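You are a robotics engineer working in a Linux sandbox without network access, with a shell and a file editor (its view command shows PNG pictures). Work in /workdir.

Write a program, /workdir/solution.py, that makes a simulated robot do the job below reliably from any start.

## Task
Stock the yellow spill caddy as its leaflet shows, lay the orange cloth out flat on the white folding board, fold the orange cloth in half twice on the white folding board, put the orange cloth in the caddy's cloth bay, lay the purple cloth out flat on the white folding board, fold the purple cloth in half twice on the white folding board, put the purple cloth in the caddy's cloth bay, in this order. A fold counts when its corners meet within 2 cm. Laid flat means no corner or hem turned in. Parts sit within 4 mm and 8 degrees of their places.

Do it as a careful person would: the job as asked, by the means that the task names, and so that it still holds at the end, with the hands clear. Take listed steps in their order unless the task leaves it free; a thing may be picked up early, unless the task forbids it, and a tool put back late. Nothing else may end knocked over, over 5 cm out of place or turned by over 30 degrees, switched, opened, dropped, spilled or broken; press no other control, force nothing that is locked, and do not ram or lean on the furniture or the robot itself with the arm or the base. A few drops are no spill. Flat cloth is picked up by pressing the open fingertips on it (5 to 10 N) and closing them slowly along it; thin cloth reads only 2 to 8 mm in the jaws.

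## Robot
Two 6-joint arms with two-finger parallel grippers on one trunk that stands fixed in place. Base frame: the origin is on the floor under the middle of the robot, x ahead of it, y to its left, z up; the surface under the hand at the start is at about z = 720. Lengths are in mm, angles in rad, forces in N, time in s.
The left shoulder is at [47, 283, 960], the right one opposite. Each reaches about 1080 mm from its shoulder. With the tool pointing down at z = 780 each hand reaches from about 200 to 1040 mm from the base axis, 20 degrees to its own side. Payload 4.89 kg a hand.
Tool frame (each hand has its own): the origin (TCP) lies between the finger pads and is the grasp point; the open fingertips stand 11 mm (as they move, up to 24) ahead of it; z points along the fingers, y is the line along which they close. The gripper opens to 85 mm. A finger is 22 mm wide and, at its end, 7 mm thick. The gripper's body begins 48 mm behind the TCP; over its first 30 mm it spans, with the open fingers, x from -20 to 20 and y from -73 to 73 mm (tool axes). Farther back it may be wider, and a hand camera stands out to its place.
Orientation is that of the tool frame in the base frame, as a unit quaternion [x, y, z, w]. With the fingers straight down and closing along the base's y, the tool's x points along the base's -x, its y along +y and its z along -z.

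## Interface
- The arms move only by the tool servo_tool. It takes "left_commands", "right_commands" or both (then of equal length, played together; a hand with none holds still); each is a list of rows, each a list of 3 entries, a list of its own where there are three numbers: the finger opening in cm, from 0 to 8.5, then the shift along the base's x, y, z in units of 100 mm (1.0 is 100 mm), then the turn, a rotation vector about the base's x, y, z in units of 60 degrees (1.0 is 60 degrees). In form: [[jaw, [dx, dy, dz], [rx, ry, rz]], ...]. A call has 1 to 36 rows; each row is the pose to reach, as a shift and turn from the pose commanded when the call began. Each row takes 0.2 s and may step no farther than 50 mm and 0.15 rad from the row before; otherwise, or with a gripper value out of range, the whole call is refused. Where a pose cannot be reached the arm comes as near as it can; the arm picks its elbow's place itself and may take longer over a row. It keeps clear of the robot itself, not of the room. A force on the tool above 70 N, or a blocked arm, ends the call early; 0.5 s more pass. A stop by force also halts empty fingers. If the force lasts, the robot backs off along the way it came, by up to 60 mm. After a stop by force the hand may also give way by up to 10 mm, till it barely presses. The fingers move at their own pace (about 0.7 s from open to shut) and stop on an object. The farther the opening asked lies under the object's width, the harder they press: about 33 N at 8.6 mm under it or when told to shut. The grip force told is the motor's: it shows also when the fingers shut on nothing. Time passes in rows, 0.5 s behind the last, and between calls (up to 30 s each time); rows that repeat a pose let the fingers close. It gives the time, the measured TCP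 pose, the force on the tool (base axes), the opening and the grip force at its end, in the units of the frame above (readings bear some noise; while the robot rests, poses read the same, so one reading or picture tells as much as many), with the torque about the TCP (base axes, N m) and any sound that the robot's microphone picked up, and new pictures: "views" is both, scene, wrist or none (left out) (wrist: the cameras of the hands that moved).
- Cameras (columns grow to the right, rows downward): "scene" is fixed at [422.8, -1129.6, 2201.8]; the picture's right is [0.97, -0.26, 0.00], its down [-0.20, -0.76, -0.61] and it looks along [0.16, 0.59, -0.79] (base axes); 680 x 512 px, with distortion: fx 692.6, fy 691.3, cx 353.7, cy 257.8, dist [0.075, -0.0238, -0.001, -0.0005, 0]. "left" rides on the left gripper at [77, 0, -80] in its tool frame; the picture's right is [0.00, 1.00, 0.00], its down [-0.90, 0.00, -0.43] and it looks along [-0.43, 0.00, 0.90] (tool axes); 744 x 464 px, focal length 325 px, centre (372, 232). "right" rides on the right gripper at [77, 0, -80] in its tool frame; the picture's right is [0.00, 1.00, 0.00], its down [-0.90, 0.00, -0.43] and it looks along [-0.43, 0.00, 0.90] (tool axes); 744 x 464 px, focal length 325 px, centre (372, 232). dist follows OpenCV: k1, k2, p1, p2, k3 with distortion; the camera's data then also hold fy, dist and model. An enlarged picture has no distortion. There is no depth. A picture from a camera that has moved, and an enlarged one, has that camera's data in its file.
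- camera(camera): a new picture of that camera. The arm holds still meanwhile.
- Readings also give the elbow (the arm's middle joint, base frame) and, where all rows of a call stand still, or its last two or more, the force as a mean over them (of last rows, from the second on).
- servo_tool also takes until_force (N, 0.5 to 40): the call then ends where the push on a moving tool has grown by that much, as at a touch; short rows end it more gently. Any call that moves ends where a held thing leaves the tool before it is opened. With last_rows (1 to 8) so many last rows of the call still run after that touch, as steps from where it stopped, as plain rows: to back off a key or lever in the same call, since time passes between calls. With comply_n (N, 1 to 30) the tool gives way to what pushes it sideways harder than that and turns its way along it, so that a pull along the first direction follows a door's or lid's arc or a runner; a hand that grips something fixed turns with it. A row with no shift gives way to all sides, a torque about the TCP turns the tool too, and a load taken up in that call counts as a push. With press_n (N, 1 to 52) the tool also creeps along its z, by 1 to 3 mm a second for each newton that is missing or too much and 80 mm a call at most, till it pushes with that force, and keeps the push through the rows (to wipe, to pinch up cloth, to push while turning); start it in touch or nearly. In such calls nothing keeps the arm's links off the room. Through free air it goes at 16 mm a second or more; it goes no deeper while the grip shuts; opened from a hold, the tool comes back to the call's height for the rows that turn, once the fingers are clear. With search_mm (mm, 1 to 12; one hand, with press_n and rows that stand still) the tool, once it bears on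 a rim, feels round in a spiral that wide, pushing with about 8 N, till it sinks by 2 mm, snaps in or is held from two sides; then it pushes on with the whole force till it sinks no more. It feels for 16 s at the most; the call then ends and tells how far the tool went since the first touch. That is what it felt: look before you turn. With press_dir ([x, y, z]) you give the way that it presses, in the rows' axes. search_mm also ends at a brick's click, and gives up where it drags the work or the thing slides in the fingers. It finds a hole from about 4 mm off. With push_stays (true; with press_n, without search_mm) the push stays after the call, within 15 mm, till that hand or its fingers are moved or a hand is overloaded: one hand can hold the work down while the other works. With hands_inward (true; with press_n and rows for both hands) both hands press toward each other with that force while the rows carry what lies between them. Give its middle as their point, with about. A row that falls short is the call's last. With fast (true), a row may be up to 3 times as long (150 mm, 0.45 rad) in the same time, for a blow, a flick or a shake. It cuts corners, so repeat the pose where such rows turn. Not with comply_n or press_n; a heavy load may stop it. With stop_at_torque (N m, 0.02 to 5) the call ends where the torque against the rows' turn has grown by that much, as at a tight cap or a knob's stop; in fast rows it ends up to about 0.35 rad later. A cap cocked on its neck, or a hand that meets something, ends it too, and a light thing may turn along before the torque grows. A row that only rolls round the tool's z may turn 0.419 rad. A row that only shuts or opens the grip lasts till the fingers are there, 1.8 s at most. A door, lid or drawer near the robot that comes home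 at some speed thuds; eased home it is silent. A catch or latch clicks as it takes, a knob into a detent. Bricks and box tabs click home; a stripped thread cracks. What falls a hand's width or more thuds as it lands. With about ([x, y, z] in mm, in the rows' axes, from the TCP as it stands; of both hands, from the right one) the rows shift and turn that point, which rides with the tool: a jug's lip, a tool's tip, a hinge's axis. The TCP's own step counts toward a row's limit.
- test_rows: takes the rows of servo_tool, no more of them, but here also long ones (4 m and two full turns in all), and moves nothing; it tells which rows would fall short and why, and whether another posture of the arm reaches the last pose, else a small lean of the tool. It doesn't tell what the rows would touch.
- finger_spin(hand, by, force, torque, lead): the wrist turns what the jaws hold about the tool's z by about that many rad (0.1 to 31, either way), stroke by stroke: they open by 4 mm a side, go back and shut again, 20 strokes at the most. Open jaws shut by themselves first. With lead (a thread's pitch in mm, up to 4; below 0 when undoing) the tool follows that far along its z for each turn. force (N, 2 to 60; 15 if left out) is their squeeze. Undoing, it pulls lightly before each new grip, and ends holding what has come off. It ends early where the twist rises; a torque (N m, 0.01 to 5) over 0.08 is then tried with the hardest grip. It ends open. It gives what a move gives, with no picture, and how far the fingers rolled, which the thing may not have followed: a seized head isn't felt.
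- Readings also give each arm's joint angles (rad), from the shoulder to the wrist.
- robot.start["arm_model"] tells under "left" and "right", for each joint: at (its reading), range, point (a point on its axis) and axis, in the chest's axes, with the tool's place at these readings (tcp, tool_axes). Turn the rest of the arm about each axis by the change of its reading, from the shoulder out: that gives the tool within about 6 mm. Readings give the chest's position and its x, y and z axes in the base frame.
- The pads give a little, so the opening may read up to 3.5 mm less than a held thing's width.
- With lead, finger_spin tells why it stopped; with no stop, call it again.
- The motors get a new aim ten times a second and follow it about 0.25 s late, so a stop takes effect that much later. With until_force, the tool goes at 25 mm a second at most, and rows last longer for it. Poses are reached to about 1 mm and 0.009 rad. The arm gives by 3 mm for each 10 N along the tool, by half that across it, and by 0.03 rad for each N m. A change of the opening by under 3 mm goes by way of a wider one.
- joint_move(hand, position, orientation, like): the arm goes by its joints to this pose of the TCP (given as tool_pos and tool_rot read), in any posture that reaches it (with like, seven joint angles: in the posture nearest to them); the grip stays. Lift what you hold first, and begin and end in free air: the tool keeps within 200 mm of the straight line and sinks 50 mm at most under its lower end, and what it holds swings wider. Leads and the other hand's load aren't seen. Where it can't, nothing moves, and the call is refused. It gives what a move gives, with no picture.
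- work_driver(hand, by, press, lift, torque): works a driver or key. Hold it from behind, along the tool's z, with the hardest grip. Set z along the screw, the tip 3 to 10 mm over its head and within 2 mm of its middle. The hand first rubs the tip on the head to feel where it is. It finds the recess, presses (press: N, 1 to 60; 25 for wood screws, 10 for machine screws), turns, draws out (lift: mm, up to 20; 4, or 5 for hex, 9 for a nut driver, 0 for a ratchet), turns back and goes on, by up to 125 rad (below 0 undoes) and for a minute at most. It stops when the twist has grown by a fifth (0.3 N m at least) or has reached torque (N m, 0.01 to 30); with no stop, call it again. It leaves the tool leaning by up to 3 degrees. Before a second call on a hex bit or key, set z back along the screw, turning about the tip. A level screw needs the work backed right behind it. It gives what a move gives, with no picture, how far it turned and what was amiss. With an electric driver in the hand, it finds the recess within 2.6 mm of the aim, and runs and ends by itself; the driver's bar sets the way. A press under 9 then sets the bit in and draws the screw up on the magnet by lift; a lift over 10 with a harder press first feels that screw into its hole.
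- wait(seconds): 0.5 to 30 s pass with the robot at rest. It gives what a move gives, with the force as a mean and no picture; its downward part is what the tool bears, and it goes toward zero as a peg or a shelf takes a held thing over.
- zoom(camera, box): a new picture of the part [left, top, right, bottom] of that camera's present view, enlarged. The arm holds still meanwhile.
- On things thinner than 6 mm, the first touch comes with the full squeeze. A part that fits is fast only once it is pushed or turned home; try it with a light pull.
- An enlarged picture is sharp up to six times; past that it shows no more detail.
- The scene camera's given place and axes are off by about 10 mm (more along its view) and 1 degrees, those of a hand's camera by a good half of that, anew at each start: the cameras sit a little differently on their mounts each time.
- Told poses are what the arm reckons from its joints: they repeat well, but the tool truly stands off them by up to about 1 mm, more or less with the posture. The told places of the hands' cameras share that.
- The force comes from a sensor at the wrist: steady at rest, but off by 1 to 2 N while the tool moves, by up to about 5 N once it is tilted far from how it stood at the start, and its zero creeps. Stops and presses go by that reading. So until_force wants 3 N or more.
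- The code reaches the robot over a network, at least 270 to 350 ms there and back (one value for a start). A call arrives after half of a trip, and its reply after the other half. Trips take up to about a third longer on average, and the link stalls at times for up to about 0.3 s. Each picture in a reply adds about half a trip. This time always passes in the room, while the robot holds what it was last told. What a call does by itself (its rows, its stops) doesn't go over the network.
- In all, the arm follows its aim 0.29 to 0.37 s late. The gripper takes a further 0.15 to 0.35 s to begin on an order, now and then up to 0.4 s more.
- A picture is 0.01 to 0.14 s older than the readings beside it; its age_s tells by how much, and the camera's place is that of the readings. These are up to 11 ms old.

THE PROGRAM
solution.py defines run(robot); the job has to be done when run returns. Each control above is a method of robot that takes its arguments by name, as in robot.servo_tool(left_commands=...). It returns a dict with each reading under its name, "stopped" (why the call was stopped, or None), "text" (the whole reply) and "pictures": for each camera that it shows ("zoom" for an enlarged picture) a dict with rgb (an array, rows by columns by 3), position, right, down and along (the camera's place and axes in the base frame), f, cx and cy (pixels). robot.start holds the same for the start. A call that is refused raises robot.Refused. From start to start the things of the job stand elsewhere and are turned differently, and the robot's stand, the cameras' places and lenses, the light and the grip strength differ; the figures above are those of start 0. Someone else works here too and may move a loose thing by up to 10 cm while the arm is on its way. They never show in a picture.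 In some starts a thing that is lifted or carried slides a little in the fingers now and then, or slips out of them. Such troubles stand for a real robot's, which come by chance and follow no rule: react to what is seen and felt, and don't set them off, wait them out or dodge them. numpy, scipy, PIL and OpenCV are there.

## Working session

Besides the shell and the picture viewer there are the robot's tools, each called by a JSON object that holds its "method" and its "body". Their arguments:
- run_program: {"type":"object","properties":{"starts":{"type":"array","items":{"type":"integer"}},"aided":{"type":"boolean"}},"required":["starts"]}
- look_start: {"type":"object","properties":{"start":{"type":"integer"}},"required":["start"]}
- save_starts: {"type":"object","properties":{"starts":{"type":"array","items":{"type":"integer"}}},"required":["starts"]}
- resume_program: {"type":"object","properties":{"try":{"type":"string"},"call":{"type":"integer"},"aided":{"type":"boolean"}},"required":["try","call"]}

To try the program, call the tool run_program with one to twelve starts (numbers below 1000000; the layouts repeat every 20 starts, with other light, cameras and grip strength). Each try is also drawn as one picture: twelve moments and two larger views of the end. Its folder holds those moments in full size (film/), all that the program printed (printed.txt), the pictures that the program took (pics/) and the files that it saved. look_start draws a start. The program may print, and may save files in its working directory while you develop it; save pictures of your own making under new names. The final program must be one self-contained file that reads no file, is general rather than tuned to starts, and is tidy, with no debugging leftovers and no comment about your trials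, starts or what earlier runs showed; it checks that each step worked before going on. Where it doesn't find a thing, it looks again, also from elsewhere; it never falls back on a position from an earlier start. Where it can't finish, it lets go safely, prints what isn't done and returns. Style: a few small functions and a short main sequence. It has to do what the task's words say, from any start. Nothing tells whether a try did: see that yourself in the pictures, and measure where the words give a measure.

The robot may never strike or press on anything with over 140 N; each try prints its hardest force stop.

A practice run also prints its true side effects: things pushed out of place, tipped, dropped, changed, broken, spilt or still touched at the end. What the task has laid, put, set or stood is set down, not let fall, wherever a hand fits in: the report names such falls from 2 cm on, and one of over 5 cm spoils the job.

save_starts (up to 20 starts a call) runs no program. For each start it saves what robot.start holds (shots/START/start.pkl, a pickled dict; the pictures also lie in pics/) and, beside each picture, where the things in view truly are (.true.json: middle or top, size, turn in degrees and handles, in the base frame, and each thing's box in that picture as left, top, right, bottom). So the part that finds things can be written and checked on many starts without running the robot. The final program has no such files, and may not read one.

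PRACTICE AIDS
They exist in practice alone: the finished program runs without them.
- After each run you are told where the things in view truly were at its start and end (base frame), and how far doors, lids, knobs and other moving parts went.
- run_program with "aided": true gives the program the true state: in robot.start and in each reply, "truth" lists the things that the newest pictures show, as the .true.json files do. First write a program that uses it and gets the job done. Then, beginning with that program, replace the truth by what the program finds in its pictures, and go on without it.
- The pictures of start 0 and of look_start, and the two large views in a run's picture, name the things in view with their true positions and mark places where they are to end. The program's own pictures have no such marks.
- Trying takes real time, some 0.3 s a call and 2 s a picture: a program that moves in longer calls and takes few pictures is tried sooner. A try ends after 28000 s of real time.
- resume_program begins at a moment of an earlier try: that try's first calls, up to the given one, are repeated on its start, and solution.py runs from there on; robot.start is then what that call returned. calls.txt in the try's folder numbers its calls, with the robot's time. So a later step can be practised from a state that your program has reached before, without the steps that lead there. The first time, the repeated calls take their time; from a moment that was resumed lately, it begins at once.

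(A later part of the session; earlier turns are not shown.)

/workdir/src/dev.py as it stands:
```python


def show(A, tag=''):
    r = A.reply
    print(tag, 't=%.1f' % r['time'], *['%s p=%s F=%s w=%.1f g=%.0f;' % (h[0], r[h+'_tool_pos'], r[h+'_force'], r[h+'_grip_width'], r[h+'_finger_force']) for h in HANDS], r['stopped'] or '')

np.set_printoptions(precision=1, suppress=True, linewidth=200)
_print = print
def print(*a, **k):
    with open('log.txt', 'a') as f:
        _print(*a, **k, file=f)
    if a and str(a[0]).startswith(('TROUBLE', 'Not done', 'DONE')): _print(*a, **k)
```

```bash
cd /workdir && ls && ls runs | tail -20 && wc -l src/*.py lib1.py off.py && cat build.sh && cat src/a_core.py
```

```text
__pycache__
build.sh
last.sh
lib0.py
lib1.py
mont.py
off.py
pics
runs
shots
solution.py
src
start0
tmp
037_start2
037_start4
037_start7
038_start1
038_start10
038_start11
038_start12
038_start13
038_start14
038_start5
038_start6
038_start8
038_start9
039_start0
040_start12
040_start13
040_start15
040_start16
040_start17
040_start4
  248 src/a_core.py
   67 src/b_calib.py
  208 src/c_parts.py
  283 src/d_stock.py
   12 src/dev.py
  266 lib1.py
   29 off.py
 1113 total
#!/bin/bash
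# build.sh: sources + dev helpers + the run() given on stdin
cd /workdir; cat src/[a-y]_*.py src/dev.py - > solution.py; python3 -m py_compile solution.py
"""Stock the spill caddy, then flatten, fold and stow the orange and the purple cloth.

Lengths are in mm and angles in degrees, in the robot's base frame.
"""
from collections import namedtuple
from itertools import product

import cv2
import numpy as np
from scipy.optimize import least_squares
from scipy.spatial.transform import Rotation as Rot

HANDS = ('left', 'right')
SIDE = {'left': 1, 'right': -1}
SHOULDER = {hand: np.array([60.0, 420 * SIDE[hand], 960]) for hand in HANDS}
TABLE_Z = 720.0
BOARD_Z = 723.0
BOARD_SIZE = 360.0
DOT_RADIUS = 237.5
SAFE_Z = 875.0
UP = np.array([0.0, 0.0, 1.0])
CAMERA_AT = np.array([77.0, 0.0, -80.0])
CAMERA_ALONG = np.array([-0.43, 0.0, 0.903])


class Failed(Exception):
    """A step did not do what it should."""


# ---------------------------------------------------------------- geometry

def unit(v):
    return np.asarray(v, float) / np.linalg.norm(v)


def heading(v):
    return np.degrees(np.arctan2(v[1], v[0]))


def toward(angle):
    return np.array([np.cos(np.radians(angle)), np.sin(np.radians(angle))])


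def wrap(angle, period=360):
    return (angle + period / 2) % period - period / 2


def ramp(value, zero, one):
    return np.clip((value - zero) / (one - zero), 0, 1)


def at(xy, z):
    return np.array([xy[0], xy[1], z], float)


def spin(angle):
    return Rot.from_euler('z', angle, degrees=True)


def ori(yaw=0.0, lean=0.0):
    """Fingers down, the camera behind them as seen along yaw, the tips leaning ahead by lean."""
    return spin(yaw) * Rot.from_euler('y', 180 - lean, degrees=True)


def tip_length(jaw):
    """How far the fingertips stand ahead of the TCP at this opening."""
    return float(np.interp(jaw, [10, 25, 40, 60, 72, 85], [24, 23.7, 22.3, 18.5, 15.2, 10.7]))


def posture(hand, pos, rot):
    """How far the arm is stretched at this pose, and how far its last joint is rolled."""
    axis = rot.apply(UP)
    wrist = np.asarray(pos) - 242 * axis - SHOULDER[hand]
    offset = np.degrees(np.arcsin(min(1, 134 / np.linalg.norm(wrist[:2]))))
    out = at(toward(heading(wrist) + SIDE[hand] * offset), 0)
    link = unit(np.cross(axis, np.cross(UP, out)))
    end = wrist - 100 * link
    return np.hypot(end @ out, end[2]), heading(-rot.inv().apply(link))


def in_reach(hand, pos, rot):
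    stretch, roll = posture(hand, pos, rot)
    return stretch < 803 and abs(roll) < 171


def drawn_in(hand, pos, rot):
    """This position, or the nearest one toward the shoulder that does not overstretch the arm."""
    inward = at(unit(SHOULDER[hand][:2] - pos[:2]), 0)
    return next(p for p in pos + np.arange(0, 600, 3)[:, None] * inward if posture(hand, p, rot)[0] < 806)


def turn_of(hand, pos, rot):
    """The tool's swing from straight down and its yaw, counted so that it never passes the wrist's stop."""
    swing = Rot.align_vectors([rot.apply(UP)], [-UP])[0]
    pan = heading(pos - SHOULDER[hand]) + 10 * SIDE[hand]
    yaw = pan + wrap(heading((swing.inv() * rot).apply([-1, 0, 0])) - pan)
    return np.r_[swing.as_rotvec(degrees=True)[:2], yaw]


# ---------------------------------------------------------------- pictures

class View:
    """A hand camera's picture, with its mount error and colour cast taken out."""

    def __init__(self, picture, mount=np.zeros(6), gain=np.ones(3)):
        told = np.array([picture['right'], picture['down'], picture['along']], float).T
        self.picture = picture
        self.centre = np.asarray(picture['position']) + told @ mount[:3]
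        self.axes = told @ Rot.from_rotvec(mount[3:], degrees=True).as_matrix()
        self.lens = np.array([[picture['f'], 0, picture['cx'] - 0.5],
                              [0, picture['f'], picture['cy'] - 0.5], [0, 0, 1]])
        self.gain = gain

    def pixel(self, points):
        p = (np.asarray(points, float) - self.centre) @ self.axes @ self.lens.T
        return p[..., :2] / np.maximum(p[..., 2:], 1e-6)

    def point(self, pixels, z):
        """Where the rays through these pixels meet the level z."""
        pixels = np.asarray(pixels, float)
        rays = np.insert(pixels, 2, 1, axis=-1) @ np.linalg.inv(self.lens).T @ self.axes.T
        return self.centre + rays * (z - self.centre[2]) / rays[..., 2:]

    def shows(self, pixels):
        """Which pixels of a whole picture are inside it and clear of the open fingers."""
        col, row = np.abs(pixels[..., 0] - 372), pixels[..., 1]
        return (col < 370) & (row > 1) & (row < np.where(col > 75, 265 + np.maximum(col - 190, 0) * 0.5, 430))

    def sample(self, points):
        """Colours (0 to 1, the board near 0.8) at a grid of points; black outside the picture."""
        px = self.pixel(points).astype(np.float32)
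        rgb = cv2.remap(self.picture['rgb'].astype(np.float32), px[..., 0], px[..., 1], cv2.INTER_LINEAR)
        return rgb * (self.gain / 255).astype(np.float32)


class Plan:
    """A view redrawn from straight above on the level z; columns run along x, rows along y."""

    def __init__(self, view, centre, half, z, scale=1.0):
        self.scale = scale
        self.origin = np.asarray(centre[:2], float) - half
        steps = np.arange(0, 2 * half, scale)
        x, y = np.meshgrid(self.origin[0] + steps, self.origin[1] + steps)
        self.rgb = view.sample(np.dstack([x, y, np.full_like(x, z)]))

    def xy(self, pixels):
        return self.origin + np.asarray(pixels, float) * self.scale

    def px(self, xy):
        return (np.asarray(xy, float)[..., :2] - self.origin) / self.scale


def disc(radius):
    size = 2 * int(round(radius)) + 1
    return cv2.getStructuringElement(cv2.MORPH_ELLIPSE, (size, size))


def outlines(mask):
    """Outer contours of a mask, the largest first."""
    found = cv2.findContours(mask.astype(np.uint8), cv2.RETR_EXTERNAL, cv2.CHAIN_APPROX_NONE)[0]
    return [c[:, 0] for c in sorted(found, key=cv2.contourArea, reverse=True)]


# ---------------------------------------------------------------- arms

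class Arms:
    """Moves the hands to absolute poses and keeps the newest readings."""

    def __init__(self, robot):
        self.robot = robot
        self.note(robot.start)
        self.jaw = {h: 0.0 if self.read(h, 'finger_force') > 8 else min(85.0, self.width(h)) for h in HANDS}
        self.mount = {h: np.zeros(6) for h in HANDS}
        self.gain = {h: np.ones(3) for h in HANDS}

    def note(self, reply):
        self.reply = reply
        self.pos = {h: self.read(h, 'tool_pos') for h in HANDS}
        self.rot = {h: Rot.from_quat(self.read(h, 'tool_rot')) for h in HANDS}

    def read(self, hand, name):
        return np.array(self.reply[f'{hand}_{name}'], float)

    def width(self, hand):
        return float(self.read(hand, 'grip_width'))

    def play(self, paths, **options):
        """Plays one list of (position, rotation, opening) a hand; tells whether a touch ended it."""
        for first in range(0, len(next(iter(paths.values()))), 36):
            rows = {h: path[first:first + 36] for h, path in paths.items()}
            commands = {f'{h}_commands': [[jaw / 10, ((pos - self.pos[h]) / 100).tolist(),
                                           ((rot * self.rot[h].inv()).as_rotvec(degrees=True) / 60).tolist()]
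                                          for pos, rot, jaw in rows[h]] for h in rows}
            self.note(self.robot.servo_tool(**commands, **options))
            self.jaw.update({h: rows[h][-1][2] for h in rows})
            if 'out of reach' in self.reply['text']:
                raise Failed('a pose was out of reach')
            if self.reply['stopped']:
                if 'until_force' in options or 'search_mm' in options:
                    return True
                raise Failed(f"a move was stopped ({self.reply['stopped']})")
        return False

    def go(self, goals, step=40, hold=0, **options):
        """Moves through the goals: one (position, rotation, opening) a hand, or a list; None keeps."""
        goals = {h: g if isinstance(g, list) else [g] for h, g in goals.items()}
        paths = {h: [(self.pos[h], self.rot[h], self.jaw[h])] for h in goals}
        for leg in zip(*goals.values()):
            starts, changes, jaws = {}, {}, {}
            for h, goal in zip(goals, leg):
                pos, rot, jaws[h] = (old if new is None else new for old, new in zip(paths[h][-1], goal))
                starts[h] = np.r_[paths[h][-1][0], turn_of(h, *paths[h][-1][:2])]
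                changes[h] = np.r_[pos, turn_of(h, np.asarray(pos), rot)] - starts[h]
            count = 1 + int(max(max(np.linalg.norm(c[:3]) / step, np.linalg.norm(c[3:]) / 7) for c in changes.values()))
            for h in goals:
                for state in starts[h] + np.arange(1, count + 1)[:, None] / count * changes[h]:
                    rot = Rot.from_rotvec([*state[3:5], 0], degrees=True) * ori(state[5])
                    paths[h].append((drawn_in(h, state[:3], rot), rot, jaws[h]))
        return self.play({h: path[1:] + path[-1:] * hold for h, path in paths.items()}, **options)

    def look(self, hand, box=None):
        if box is None:
            picture = self.robot.camera(camera=hand)['pictures'][hand]
        else:
            picture = self.robot.zoom(camera=hand, box=[int(b) for b in box])['pictures']['zoom']
        return View(picture, self.mount[hand], self.gain[hand])


def viewpoint(hand, target, distance, yaw, lean):
    """The pose from which the hand's camera looks straight at the target, leaning more if it must."""
    for more in range(0, 40, 4):
        rot = ori(yaw, lean + more)
        pos = np.asarray(target) - rot.apply(CAMERA_AT + distance * CAMERA_ALONG)
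        if in_reach(hand, pos, rot):
            break
    return at(pos, max(pos[2], SAFE_Z)), rot


def look_at(arms, hand, target, distance, yaw, lean):
    """Takes a picture of the target; an empty hand opens for it."""
    arms.go({hand: (*viewpoint(hand, target, distance, yaw, lean), 85 if arms.jaw[hand] else 0)}, hold=1)
    return arms.look(hand)


def park(arms, *hands):
    """Takes the hands straight up and then out of the way."""
    arms.go({h: [(at(arms.pos[h], max(arms.pos[h][2], SAFE_Z + 20)), None, None),
                 ([600, 400 * SIDE[h], 980], ori(), 85)] for h in hands})
```

```bash
cd /workdir && cat src/b_calib.py src/c_parts.py src/dev.py
```

```text
# ---------------------------------------------------------------- board and calibration

def find_board(view):
    """Centre and corners of the white board, or None."""
    plan = Plan(view, view.point([372, 200], BOARD_Z), 400, BOARD_Z, 2.0)
    pale = plan.rgb.min(axis=2)
    mask = cv2.morphologyEx((pale > 0.68 * np.percentile(pale, 92)).astype(np.uint8), cv2.MORPH_OPEN, disc(16))
    for outline in outlines(mask):
        rect = cv2.minAreaRect(plan.xy(outline).astype(np.float32))
        if np.abs(np.array(rect[1]) - BOARD_SIZE).max() < 25:
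            return np.array(rect[0]), cv2.boxPoints(rect)
    return None


def find_dot(view, near):
    """Pixel of the board's screw head near this place, or None."""
    plan = Plan(view, near, 26, BOARD_Z, 0.5)
    grey = cv2.GaussianBlur(plan.rgb.mean(axis=2), (0, 0), 1)
    around = cv2.morphologyEx(grey, cv2.MORPH_CLOSE, disc(13))
    dark = 1 - grey / (around + 1e-3)
    for outline in outlines((dark > 0.17) & (around > 0.6 * np.percentile(grey, 80))):
        middle, radius = cv2.minEnclosingCircle(outline)
        if 5 < radius < 10.5 and cv2.contourArea(outline) > 2.1 * radius ** 2:
            weight = dark * cv2.circle(np.zeros_like(dark), np.int32(np.round(middle)), int(radius + 3), 1, -1)
            m = cv2.moments(np.maximum(weight - 0.06, 0))
            return view.pixel(at(plan.xy([m['m10'] / m['m00'], m['m01'] / m['m00']]), BOARD_Z))
    return None


def fit_mount(views, dots):
    """The mount error that makes all views agree on the board's four screw heads, or None."""
    seen = [(view.picture, i, find_dot(view, dot)) for view in views for i, dot in enumerate(dots)]
    seen = [s for s in seen if s[2] is not None]
    middle = dots.mean(axis=0)
    bearings = heading(dots[0] - middle) + 90 * np.round((heading((dots - middle).T) - heading(dots[0] - middle)) / 90)

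    def misses(p):
        places = p[6:9] + [at(DOT_RADIUS * toward(b + p[9]), 0) for b in bearings]
        errors = [View(picture, p[:6]).pixel(places[i]) - pixel for picture, i, pixel in seen]
        return np.r_[np.ravel(errors), p[:3] / 40, p[3:6] / 3, (p[8] - BOARD_Z) / 2]

    fit = least_squares(misses, np.r_[np.zeros(6), middle, BOARD_Z, 0], loss='soft_l1', f_scale=0.4)
    fit = least_squares(misses, fit.x, loss='cauchy', f_scale=0.4)
    return fit.x[:6] if (np.abs(fit.fun[:-7]) < 0.8).sum() >= 20 else None


def calibrate(arms, hand):
    """Finds the board, and from it the hand camera's mount error and colour cast; gives the board's centre."""
    side = SIDE[hand]
    for spot in ([780, 0], [780, 150 * side], [700, -100 * side], [860, 0]):
        views = [look_at(arms, hand, at(spot, TABLE_Z), 390, -15 * side, -10)]
        board = find_board(views[0])
        if board is None:
            continue
        centre, corners = board
        for yaw, lean in ((-60, 8), (-110, -5), (-20, 20), (35, -10)):
            views.append(look_at(arms, hand, at(centre, BOARD_Z), 350, yaw * side, lean))
        mount = fit_mount(views, centre + 0.93 * (corners - centre))
        if mount is not None:
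            arms.mount[hand] = mount
            white = np.median(Plan(views[0], centre, 120, BOARD_Z, 4).rgb.reshape(-1, 3), axis=0)
            arms.gain[hand] = 0.8 / white
            park(arms, hand)
            return find_board(View(views[0].picture, mount))[0]
    raise Failed('the folding board was not found')


# ---------------------------------------------------------------- finding the caddy and the tubes

CADDY_TOP = 750.0
BAY_Z = 724.0
CADDY_HALF = np.array([165.0, 122.0])
BAY_HALF = np.array([160.0, 86.0])
HOLE_ROW = 88.0
BAY_ROW = -31.0
CAP_HEIGHT = 15.0
LABEL_HALF_ANGLE = 74.0
# In the leaflet's order; hole is the place of its hole along the caddy, shades its range of brightness.
Tube = namedtuple('Tube', 'name radius height hole hue shades')
TUBES = [Tube('granule shaker', 23.5, 105, 130.5, 115, (0.08, 1.2)),
         Tube('degreaser bottle', 19.0, 95, 63.7, 228, (0.1, 1.2)),
         Tube('glove tube', 16.0, 85, 4.0, 178, (0.1, 1.2)),
         Tube('waste bag tube', 13.0, 85, -50.0, None, (-0.1, 0.21)),
         Tube('test strip tube', 10.5, 70, -97.7, 0, (0.14, 1.2)),
         Tube('bag tie tube', 8.5, 75, -140.7, None, (0.13, 0.64))]


class Caddy(namedtuple('Caddy', 'centre yaw')):
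    """Pose of the caddy; yaw points along the holes toward the largest."""

    def place(self, along, across):
        return self.centre + along * toward(self.yaw) + across * toward(self.yaw - 90)


def slopes(image, soft, blur=1.0):
    """Two channels of unit arrows toward the brighter side, shorter where the slope is under soft."""
    smooth = cv2.GaussianBlur(image.astype(np.float32), (0, 0), blur)
    arrows = np.dstack(np.gradient(smooth)[::-1])
    return arrows / np.sqrt((arrows ** 2).sum(axis=2, keepdims=True) + np.float32(soft ** 2))


def match(arrows, shape):
    """For each pixel, how well (up to 1) the arrows fit the edges of a bright shape centred there."""
    edges = np.dstack(np.gradient(cv2.GaussianBlur(shape.astype(np.float32), (0, 0), 0.6))[::-1])
    edges /= np.linalg.norm(edges, axis=2).sum()
    return sum(cv2.filter2D(arrows[..., i], -1, edges[..., i], borderType=cv2.BORDER_CONSTANT) for i in (0, 1))


def round_shape(radius):
    steps = np.arange(-int(radius) - 4, int(radius) + 5)
    return np.clip(radius + 0.5 - np.hypot(*np.meshgrid(steps, steps)), 0, 1)


def peak(score):
    """Value and sub-pixel place (column, row) of the highest score."""
    row, col = np.unravel_index(score[1:-1, 1:-1].argmax(), np.subtract(score.shape, 2))
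    patch = score[row:row + 3, col:col + 3]
    shift = [(a - c) / (2 * min(a - 2 * b + c, -1e-9)) for a, b, c in (patch[1], patch[:, 1])]
    return float(patch[1, 1]), np.array([col + 1, row + 1]) + np.clip(shift, -0.5, 0.5)


def yellowness(rgb):
    return np.maximum(np.minimum(rgb[..., 0], 1.5 * rgb[..., 1]) - rgb[..., 2], 0)


def colour_likeness(rgb, hue, shades):
    """From 0 to 1: how like this hue (None for black, grey and white) and range of brightness."""
    bright = rgb.max(axis=-1)
    like = ramp(bright, shades[0] - 0.04, shades[0] + 0.04) * ramp(bright, shades[1] + 0.04, shades[1] - 0.04)
    if hue is None:
        greenish = (rgb[..., 1] - rgb[..., 0]) / (bright + 0.15)
        return like * ramp(greenish, 0.11, 0.06) * ramp(np.ptp(rgb, axis=-1) / (bright + 0.15), 0.4, 0.28)
    hsv = cv2.cvtColor(rgb.astype(np.float32), cv2.COLOR_RGB2HSV)
    return like * ramp(hsv[..., 1], 0.32, 0.5) * ramp(np.abs(wrap(hsv[..., 0] - hue)), 35, 23)


def caddy_shape(yaw, scale):
    """The caddy's top face as a plan shows it."""
    steps = np.arange(-int(212 / scale), int(212 / scale) + 1) * scale
    grid = np.dstack(np.meshgrid(steps, steps))
    along, across = grid @ toward(yaw), grid @ toward(yaw - 90)
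    depth = np.minimum(CADDY_HALF[0] - np.abs(along), CADDY_HALF[1] - np.abs(across))
    depth = np.minimum(depth, np.maximum(np.abs(along) - BAY_HALF[0], np.abs(across - BAY_ROW) - BAY_HALF[1]))
    for tube in TUBES:
        depth = np.minimum(depth, np.hypot(along - tube.hole, across - HOLE_ROW) - tube.radius - 1.5)
    return np.clip(depth / scale + 0.5, 0, 1)


def find_caddy(view, caddy, spread=180, least=0.4):
    """The caddy's pose, turned from the given one by spread at most, or None."""
    for scale, half, turns in ((3.0, 330, np.arange(-spread, spread + 1, 3)), (1.5, 225, np.arange(-2, 2.1, 0.4))):
        plan = Plan(view, caddy.centre, half, CADDY_TOP, scale)
        arrows = slopes(yellowness(plan.rgb), 0.015, 0.7)
        score, spot, yaw = max(((*peak(match(arrows, caddy_shape(yaw, scale))), yaw) for yaw in caddy.yaw + turns),
                               key=lambda found: found[0])
        caddy = Caddy(plan.xy(spot), yaw)
    DEBUG['caddy'] = score
    return caddy if score > least else None


def find_hole(view, tube, near):
    """Centre of the tube's empty hole, if it shows within a few mm of this place; else None."""
    plan = Plan(view, near, tube.radius + 12, CADDY_TOP - 1.5, 0.4)
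    score, spot = peak(-match(slopes(yellowness(plan.rgb), 0.012, 1.5), round_shape((tube.radius + 1.2) / 0.4)))
    DEBUG['hole'] = score
    return plan.xy(spot) if score > 0.5 and np.linalg.norm(plan.xy(spot) - near) < 6 else None


def tube_wall(view, tube, xy, bearings, heights):
    """The tube's wall unrolled: a row a height, a column a bearing."""
    angle, z = np.meshgrid(np.radians(bearings), heights)
    return view.sample(np.dstack([xy[0] + tube.radius * np.cos(angle), xy[1] + tube.radius * np.sin(angle), z]))


def find_tube(view, tube, near, half, foot=TABLE_Z):
    """Where the tube stands upright within half of this place, or None."""
    scale = 0.5 if half < 80 else 1.0
    plan = Plan(view, near, half + tube.radius, foot + tube.height, scale)
    pale = plan.rgb.min(axis=2)
    inner = round_shape(0.8 * tube.radius / scale)
    white = cv2.filter2D(np.clip(pale / 0.55, 0, 1), -1, inner / inner.sum())
    scores = match(slopes(pale, 0.012 * scale, 0.7 / scale), round_shape((tube.radius - 0.8) / scale)) * white ** 2
    found = []
    for _ in range(3):
        score, spot = peak(scores)
        xy = plan.xy(spot)
        cv2.circle(scores, np.int32(spot), int(tube.radius / scale), 0, -1)
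        wall = tube_wall(view, tube, xy, heading(view.centre[:2] - xy) + np.arange(-30, 31, 10),
                         foot + tube.height - CAP_HEIGHT - np.arange(3, 9))
        found.append((score - 0.3 + 0.3 * colour_likeness(wall, tube.hue, tube.shades).mean(), xy))
    DEBUG['tube'] = found
    score, xy = max(found, key=lambda f: f[0])
    return xy if score > 0.55 else None


def find_label(view, tube, xy, foot):
    """The bearing that the tube's label faces."""
    bearings = heading(view.centre[:2] - xy) + np.arange(-62, 63)
    rows = tube_wall(view, tube, xy, bearings, foot + np.arange(35, tube.height - 26, 0.5))
    pale = cv2.GaussianBlur(np.percentile(rows.min(axis=2), 80, axis=0)[None], (0, 0), 2)[0]
    rise = np.log((pale[12:] + 0.1) / (pale[:-12] + 0.1))
    edge = np.abs(rise).argmax()
    DEBUG['label'] = rise[edge]
    if abs(rise[edge]) < 0.2:
        return bearings[62] + (0 if pale.mean() > 0.3 else 180)
    return bearings[edge + 6] + np.sign(rise[edge]) * LABEL_HALF_ANGLE


def likeness(view, tube):
    """For each pixel: how like the tube's body it is, how like its cap, either, and whether it shows."""
    rgb = cv2.GaussianBlur(view.picture['rgb'] * view.gain / 255, (0, 0), 0.7)
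    body = colour_likeness(rgb, tube.hue, tube.shades)
    cap = colour_likeness(rgb, None, (0.4, 2)) * (1 - 0.6 * body)
    shown = view.shows(np.dstack(np.meshgrid(np.arange(rgb.shape[1]), np.arange(rgb.shape[0]))))
    maps = np.dstack([body, cap, np.maximum(body, cap)]) - 0.5
    return cv2.GaussianBlur(maps * shown[..., None], (0, 0), 1)


def tube_ends(tube, guesses):
    """Foot and axis for rows of (x, y of the middle, lowest z, bearing, rise)."""
    bearing, rise = np.radians(guesses[:, 3:].T)
    axis = np.c_[np.cos(bearing) * np.cos(rise), np.sin(bearing) * np.cos(rise), np.sin(rise)]
    z = guesses[:, 2] + tube.radius * np.abs(np.cos(rise)) + tube.height / 2 * np.abs(np.sin(rise))
    return np.c_[guesses[:, :2], z] - axis * tube.height / 2, axis


def pose_scores(view, maps, tube, guesses):
    """How well each guess puts the tube's colours inside its outline and other colours outside."""
    foot, axis = tube_ends(tube, guesses)
    sight = view.centre - foot - axis * tube.height / 2
    side = np.cross(axis, sight)
    side /= np.linalg.norm(side, axis=1, keepdims=True)
    front = np.cross(side, axis)
    rim = front * np.sign((axis * sight).sum(axis=1, keepdims=True))
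    r, h = tube.radius, tube.height

    def fit(points, kind):
        col, row = np.round(view.pixel(points)).astype(int).T
        return maps[row.clip(0, maps.shape[0] - 1), col.clip(0, maps.shape[1] - 1), kind]

    total = 0
    stations = [(2, 0), (14, 0), (28, 0), (h / 2, 2), (h - 23, 0), (h - 18, 0), (h - 12, 1), (h - 3, 1)]
    for along, kind in stations:
        middle = foot + axis * along
        total += sum(fit(middle + r * (s * side + np.sqrt(1 - s * s) * front), kind) for s in (-0.8, 0, 0.8))
        total -= sum(fit(middle + (r + 2.5) * s * side, kind % 2) for s in (-1, 1))
    total -= 3 * fit(foot - 2.5 * axis + (r + 1) * rim, 0) + 3 * fit(foot + (h + 2.5) * axis - (r + 1) * rim, 1)
    total += 3 * fit(foot + (h - 1) * axis - (r - 2) * rim * (rim * front).sum(axis=1, keepdims=True).clip(0), 1)
    return total / 24.5


def fit_tube(views, tube, near, spread):
    """The score (up to 1) and the row (see tube_ends) that best explain the views, however the tube lies."""
    rng = np.random.default_rng(0)
    maps = [likeness(view, tube) for view in views]

    def scores(guesses):
        guesses[:, 2] = guesses[:, 2].clip(TABLE_Z, CADDY_TOP)
        guesses[:, 4] = guesses[:, 4].clip(-90, 90)
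        return np.mean([pose_scores(v, m, tube, guesses) for v, m in zip(views, maps)], axis=0)

    count = 60000
    guesses = np.c_[near[:2] + rng.uniform(-spread, spread, (count, 2)),
                    rng.choice([TABLE_Z, BAY_Z, CADDY_TOP], count, p=[0.45, 0.45, 0.1]),
                    rng.uniform(-180, 180, count), rng.choice([-30, 0, 0, 0, 0, 25, 50, 90], count)]
    guesses = guesses[np.argsort(-scores(guesses))[:60]]
    for size in np.geomspace(1, 0.04, 36):
        tries = guesses[:, None] + rng.normal(size=(len(guesses), 60, 5)) * size * [8, 8, 5, 25, 20]
        tries[:, 0] = guesses
        marks = scores(tries.reshape(-1, 5)).reshape(len(guesses), -1)
        guesses = tries[np.arange(len(guesses)), marks.argmax(axis=1)]
    return marks.max(), guesses[marks.max(axis=1).argmax()]
DEBUG = {}


def show(A, tag=''):
    r = A.reply
    print(tag, 't=%.1f' % r['time'], *['%s p=%s F=%s w=%.1f g=%.0f;' % (h[0], r[h+'_tool_pos'], r[h+'_force'], r[h+'_grip_width'], r[h+'_finger_force']) for h in HANDS], r['stopped'] or '')

np.set_printoptions(precision=1, suppress=True, linewidth=200)
_print = print
def print(*a, **k):
    with open('log.txt', 'a') as f:
        _print(*a, **k, file=f)
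    if a and str(a[0]).startswith(('TROUBLE', 'Not done', 'DONE')): _print(*a, **k)
```

```bash
cd /workdir && cat src/d_stock.py
```

```text
# ---------------------------------------------------------------- stocking the caddy

# How a tube lies: the middle of its cap's top, and the bearing and rise of its axis toward the cap.
Lie = namedtuple('Lie', 'top bearing rise')
# How the hand holds a tube: its lean from the axis, and the TCP's place under the top and beside the axis.
Grip = namedtuple('Grip', 'lean depth aside')
# The caddy, and where the other tubes stand (None if that is not known).
Scene = namedtuple('Scene', 'caddy others')


def hand_pose(lie, grip):
    frame = spin(lie.bearing) * Rot.from_euler('y', 90 - lie.rise, degrees=True)
    return lie.top + frame.apply([-grip.aside, 0, -grip.depth]), frame * ori(0, grip.lean)


def in_hole(tube, hole, yaw, lift=0.0):
    return Lie(at(hole, BAY_Z + tube.height + lift), yaw, 90)


def ground(points, scene, margin=2.0):
    """Height of whatever is under these points."""
    offset = points[..., :2] - scene.caddy.centre
    along, across = offset @ toward(scene.caddy.yaw), offset @ toward(scene.caddy.yaw - 90)
    z = np.where((np.abs(along) < CADDY_HALF[0] + margin) & (np.abs(across) < CADDY_HALF[1] + margin), CADDY_TOP, TABLE_Z)
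    z = np.where((np.abs(along) < BAY_HALF[0] - margin) & (np.abs(across - BAY_ROW) < BAY_HALF[1] - margin), BAY_Z, z)
    for tube, xy in scene.others.items():
        if xy is not None:
            z = np.where(np.linalg.norm(points[..., :2] - xy, axis=-1) < tube.radius + margin + 2, BAY_Z + tube.height, z)
    return z


def clearance(pos, rot, jaw, scene):
    """The least height of the hand over what is under it."""
    tip, half = tip_length(jaw), jaw / 2
    finger = [(11, half, tip), (11, half + 7, tip), (11, half + 13, tip - 7), (11, half + 13, tip - 38),
              (14, half + 33, tip - 46), (18, 70, -65), (38, 20, -100)]
    edge = np.vstack([np.linspace(a, b, 5) for a, b in zip(finger, finger[1:])])
    boxes = [(x, y, z) for x, z in ((70, -95), (88, -83), (98, -104), (-52, -83), (-52, -121)) for y in (-20, 0, 20)]
    points = pos + rot.apply(np.vstack([edge * [x, y, 1] for x in (-1, -0.5, 0, 0.5, 1) for y in (-1, 1)] + [boxes]))
    return (points[:, 2] - ground(points, scene)).min()


def locate_caddy(arms):
    for spot, yaw in (([820, -420], -80), ([820, -420], 0), ([780, -520], -40), ([800, -250], -30)):
        view = look_at(arms, 'right', at(spot, CADDY_TOP), 350, yaw, -12)
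        caddy = find_caddy(view, Caddy(np.array(spot, float), 0.0))
        if caddy is not None:
            return caddy
    raise Failed('the caddy was not found')


def survey(arms, tube, caddy):
    """Looks over the tubes and the caddy; gives the scene and where this tube seems to stand."""
    spot = np.array([800, -240])
    view = look_at(arms, 'right', at(spot, 780), 320, -90, -5)
    caddy = find_caddy(view, caddy, 6) or locate_caddy(arms)
    turn = TUBES.index(tube)
    others = {other: caddy.place(other.hole, HOLE_ROW) for other in TUBES[:turn]}
    others.update({other: find_tube(view, other, spot, 300) for other in TUBES[turn:]})
    print('   survey', caddy, round(DEBUG['caddy'], 2), list(others.values())[turn:])
    return Scene(caddy, others), others.pop(tube)


def inspect(arms, tube, xy, foot):
    """The tube's top and its label's bearing, if a close look shows it upright at this place; else None."""
    view = look_at(arms, 'right', at(xy, foot + tube.height - 20), 220, -60, 10)
    seen = find_tube(view, tube, xy, 15, foot)
    print('   inspect', seen, round(DEBUG['tube'][0][0], 2))
    if seen is None or np.linalg.norm(seen - xy) > 4.5:
        return None
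    return at(seen, foot + tube.height), find_label(view, tube, seen, foot)


def search_tube(arms, tube, near):
    """Finds how the tube lies or stands, looking at this place first and then all over the table."""
    for spot in (near, [800, -280], [700, -500], [920, -500], [700, -100], [900, -100]):
        views = [look_at(arms, 'right', at(spot, TABLE_Z) + 25 * at(toward(yaw), 0), 330, yaw, -8) for yaw in (-70, 30)]
        score, guess = fit_tube(views, tube, np.array(spot), 170)
        print('   search', spot, round(score, 2), guess)
        if score < 0.3:
            continue
        views = [look_at(arms, 'right', at(guess, 750), 250, yaw, 8) for yaw in (55, -5, -65)]
        score, guess = fit_tube(views, tube, guess, 25)
        print('   closer', round(score, 2), guess)
        if score > 0.5:
            guess[4] = 90 if guess[4] > 82 else 0 if abs(guess[4]) < 4 else guess[4]
            foot, axis = tube_ends(tube, guess[None])
            return Lie((foot + tube.height * axis)[0], *guess[3:])
    raise Failed(f'the {tube.name} was not found')


def close_on(arms, tube, pos, rot, jaw, careful=False):
    """Comes down on the tube with open fingers and grips it."""
    arms.go({'right': [(pos + 45 * UP, rot, jaw)]}, step=30)
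    if arms.go({'right': (pos, rot, jaw)}, step=22, hold=1, **({'until_force': 10} if careful else {})):
        raise Failed(f'the fingers met something at the {tube.name}')
    arms.go({'right': (pos, rot, 0)}, hold=1)
    show(arms, '   gripped')
    if abs(arms.width('right') + 1 - 2 * tube.radius) > 3:
        raise Failed(f'the {tube.name} was not gripped')


def grip_upright(arms, tube, top, label, scene):
    """Grips a standing tube by its cap; gives the grip and the yaw in the hole that best sets the label."""
    row, jaw = scene.caddy.yaw, 2 * tube.radius + 18
    hole, turn = scene.caddy.place(tube.hole, HOLE_ROW), wrap(row + 180 - label)
    options = []
    for yaw in range(-70, 71, 5):
        hole_yaw = row + np.clip(wrap(yaw - row) + turn, -35, 35)
        grips = (Grip(lean, 8, 0) for lean in range(0, 45, 4))
        grip = next((g for g in grips if all(in_reach('right', *hand_pose(lie, g)) for lie in (
            Lie(top + [6, 0, 112], yaw, 90), in_hole(tube, hole + [6, 0], hole_yaw, 108)))), None)
        if grip is not None:
            tight = max(0, 3 - clearance(*hand_pose(Lie(top, yaw, 90), grip), jaw, scene))
            options.append((abs(wrap(yaw + turn - hole_yaw)) + 0.5 * grip.lean + 0.1 * abs(yaw) + 10 * tight, yaw, hole_yaw, grip))
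    if not options:
        raise Failed(f'the {tube.name} or its hole is out of reach')
    _, yaw, hole_yaw, grip = min(options)
    arms.go({'right': (at(top, max(top[2] + 50, SAFE_Z - 15)), ori(yaw, grip.lean), jaw + 12)}, hold=1)
    xy = find_tube(arms.look('right'), tube, top, 8, top[2] - tube.height)
    if xy is None:
        raise Failed(f'the {tube.name} is no longer there')
    print('   upright', xy, 'label', round(wrap(label - 270)), 'yaws', yaw, round(hole_yaw), grip, round(min(options)[0]))
    close_on(arms, tube, *hand_pose(Lie(at(xy, top[2]), yaw, 90), grip), jaw)
    return grip, hole_yaw


def roll_clear(arms, tube, lie, scene):
    """Rolls a lying tube away from the wall beside it with the shut fingertips."""
    middle = lie.top - tube.height / 2 * (spin(lie.bearing) * Rot.from_euler('y', -lie.rise, degrees=True)).apply([1, 0, 0])
    away = min((lie.bearing + 90, lie.bearing - 90), key=lambda a: ground(
        middle[:2] + np.arange(tube.radius, tube.radius + 60)[:, None] * toward(a), scene, 0).mean())
    rot = ori(wrap(away, 180))
    starts = [middle + at(back * toward(away), tube.radius + 22) for back in range(-7, 10)]
    start = max(starts, key=lambda pos: min(0, clearance(pos, rot, 0, scene)))
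    arms.go({'right': [(at(start, SAFE_Z), rot, 0), (start + 14 * UP, rot, 0)]})
    arms.go({'right': (start - 6 * UP, rot, 0)}, step=3, until_force=3)
    show(arms, '   rolling')
    end = arms.pos['right'] + at(45 * toward(away), -0.5)
    arms.go({'right': [(end, rot, 0)]}, step=7)
    arms.go({'right': (at(end, SAFE_Z), rot, 85)})


def grip_fallen(arms, tube, lie, scene):
    """Grips a lying tube, if it can then be stood up by its cap and else by its middle; None if it is boxed in."""
    jaw, options = min(85, 2 * tube.radius + 16), []
    for tilt, turn, aside, shift in product((-45, -30, -15, 0, 15, 30), (0, -8, 8), range(0, 19, 2), (0, -5, 5)):
        lean = 90 - lie.rise + tilt
        for depth in (10,) if lean <= 50 else (tube.height / 2, 15, tube.height - 15):
            grip, spot = Grip(lean, depth, aside), lie._replace(bearing=lie.bearing + turn)
            pos, rot = hand_pose(lie, grip)[0] + at(shift * toward(lie.bearing + 90), 0), hand_pose(spot, grip)[1]
            cost = (lean > 50) * (40 + abs(tilt)) + abs(lean - 40) / 4 + 3 * abs(turn) + aside + abs(shift) + abs(depth - 40) / 4
            options.append((cost, grip, pos, rot))
    for _, grip, pos, rot in sorted(options, key=lambda option: option[0]):
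        if (grip.lean >= 0 and clearance(pos, rot, jaw, scene) > 0.5
                and in_reach('right', pos, rot) and in_reach('right', pos + 60 * UP, rot)):
            print('   fallen', lie, grip, pos)
            arms.go({'right': (at(pos, SAFE_Z + 15), rot, jaw)})
            close_on(arms, tube, pos, rot, jaw, careful=True)
            return grip
    return None


def lay_in_bay(arms, tube, grip, caddy):
    """Lays the held tube down in the empty bay, the cap toward the robot."""
    bearing = min(caddy.yaw + 150, 160)
    top = at(caddy.place(-40, BAY_ROW) + tube.height / 2 * toward(bearing), BAY_Z + tube.radius)
    pos, rot = hand_pose(Lie(top, bearing, 0), grip)
    arms.go({'right': [(at(arms.pos['right'], SAFE_Z + 15), None, None), (at(pos, SAFE_Z + 15), rot, None),
                       (pos + 22 * UP, rot, None)]}, step=30)
    arms.go({'right': (pos - 6 * UP, rot, None)}, step=5, until_force=4)
    release(arms, tube)
    return top


def release(arms, tube):
    arms.go({'right': (None, None, 2 * tube.radius + 16)}, hold=2)
    arms.go({'right': (at(arms.pos['right'], max(SAFE_Z + 10, arms.pos['right'][2])), None, None)}, step=30)


def carry_to_hole(arms, tube, grip, yaw, scene):
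    """Carries the held tube, low if the way is free, and sights its hole; gives the caddy and the hole."""
    caddy, start = scene.caddy, arms.pos['right']
    beside = caddy.place(tube.hole - 30, HOLE_ROW - 62)
    way = np.linspace(start[:2], beside, 60)
    free = grip.lean < 28 and grip.aside == 0 and all(
        xy is not None and np.linalg.norm(way - xy, axis=1).min() > tube.radius + other.radius + 14
        for other, xy in scene.others.items())
    pos, rot = hand_pose(in_hole(tube, beside, yaw, 46 if free else 108), grip)
    arms.go({'right': [(at(start, max(pos[2], start[2] + 20)), None, None), (pos, rot, None)]}, step=30, hold=1)
    for _ in range(3):
        hole = find_hole(arms.look('right'), tube, caddy.place(tube.hole, HOLE_ROW))
        print('   hole', 'low' if free else 'high', caddy.place(tube.hole, HOLE_ROW), hole, round(DEBUG['hole'], 2))
        if hole is not None:
            return caddy, hole
        arms.go({'right': (at(arms.pos['right'], 960), None, None)})
        caddy = locate_caddy(arms)
        beside = caddy.place(tube.hole - 40, HOLE_ROW - 75)
        arms.go({'right': (*hand_pose(in_hole(tube, beside, yaw, 108), grip), None)}, hold=1)
    raise Failed(f'the hole for the {tube.name} was not found')


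def push_home(arms, tube, grip, yaw, hole):
    """Lowers the held tube into its hole, feeling for it if the tube lands on the rim, and lets go."""
    seat, rot = hand_pose(in_hole(tube, hole, yaw), grip)
    arms.go({'right': [(at(seat, arms.pos['right'][2]), rot, None),
                       (at(seat, min(arms.pos['right'][2], seat[2] + 46)), rot, None)]}, step=25, hold=1)
    arms.go({'right': (seat - 10 * UP, rot, None)}, step=5, until_force=8)
    show(arms, '   down %.1f' % (arms.pos['right'][2] - seat[2]))
    if arms.pos['right'][2] > seat[2] + 6:
        arms.go({'right': (None, None, None)}, hold=3, press_n=10, press_dir=[0, 0, -1], search_mm=7)
        show(arms, '   search %.1f' % (arms.pos['right'][2] - seat[2]))
    if arms.pos['right'][2] > seat[2] + 18:
        raise Failed(f'the {tube.name} did not go into its hole')
    release(arms, tube)


def set_label(arms, tube, hole, scene):
    """Checks that the tube stands in its hole, and turns it there till its label faces as on the leaflet."""
    for _ in range(5):
        found = inspect(arms, tube, hole, BAY_Z)
        if found is None:
            raise Failed(f'the {tube.name} is not in its hole')
        print('   label off', round(wrap(scene.caddy.yaw + 180 - found[1])), found[0][:2] - hole)
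        if abs(wrap(scene.caddy.yaw + 180 - found[1])) < 6:
            return
        grip, yaw = grip_upright(arms, tube, *found, scene)
        arms.go({'right': (arms.pos['right'] + 3 * UP, ori(yaw, grip.lean), None)}, hold=1)
        arms.go({'right': (arms.pos['right'] - 8 * UP, None, None)}, step=4, until_force=6)
        release(arms, tube)


def put_down(arms, tube, grip, caddy):
    """Ends a failed attempt: a tube that is still held is stood in the bay, and the hand goes up."""
    if grip is not None and grip.lean <= 50 and arms.jaw['right'] == 0 and arms.width('right') > 2 * tube.radius - 4:
        pos, rot = hand_pose(in_hole(tube, caddy.place(0, BAY_ROW), caddy.yaw), grip)
        high = max(arms.pos['right'][2], pos[2] + 108)
        arms.go({'right': [(at(arms.pos['right'], high), None, None), (at(pos, high), rot, None), (pos + 40 * UP, rot, None)]})
        arms.go({'right': (pos - 15 * UP, rot, None)}, step=5, until_force=5)
    release(arms, tube)


def stock_tube(arms, tube, caddy):
    """Brings one tube into its hole, from wherever it stands or has fallen; gives the caddy's pose."""
    last_seen = None
    for _ in range(9):
        grip = None
        try:
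            scene, xy = survey(arms, tube, caddy)
            caddy, hole = scene.caddy, scene.caddy.place(tube.hole, HOLE_ROW)
            found = None if xy is None else inspect(arms, tube, xy, float(ground(xy, scene, 0)))
            if found is None:
                lie = search_tube(arms, tube, next(p[:2] for p in (last_seen, xy, caddy.centre) if p is not None))
                last_seen = lie.top
                found = inspect(arms, tube, lie.top[:2], lie.top[2] - tube.height) if lie.rise == 90 else None
            if found is not None and np.linalg.norm(found[0][:2] - hole) < 5 and found[0][2] < BAY_Z + tube.height + 8:
                hole = found[0][:2]
            else:
                grip, yaw = grip_upright(arms, tube, *found, scene) if found else (grip_fallen(arms, tube, lie, scene), caddy.yaw)
                if grip is None:
                    roll_clear(arms, tube, lie, scene)
                    continue
                if grip.lean > 50:
                    last_seen = lay_in_bay(arms, tube, grip, caddy)
                    continue
                caddy, hole = carry_to_hole(arms, tube, grip, yaw, scene)
                push_home(arms, tube, grip, yaw, hole)
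            set_label(arms, tube, hole, scene._replace(caddy=caddy))
            return caddy
        except Failed as trouble:
            print('TROUBLE', tube.name, trouble, arms.pos['right'], arms.reply['time'])
            last_seen = arms.pos['right']
            put_down(arms, tube, grip, caddy)
    raise Failed(f'the {tube.name} is not in its hole')


def stock_caddy(arms):
    caddy = locate_caddy(arms)
    for tube in TUBES:
        caddy = stock_tube(arms, tube, caddy)
    park(arms, 'right')
```

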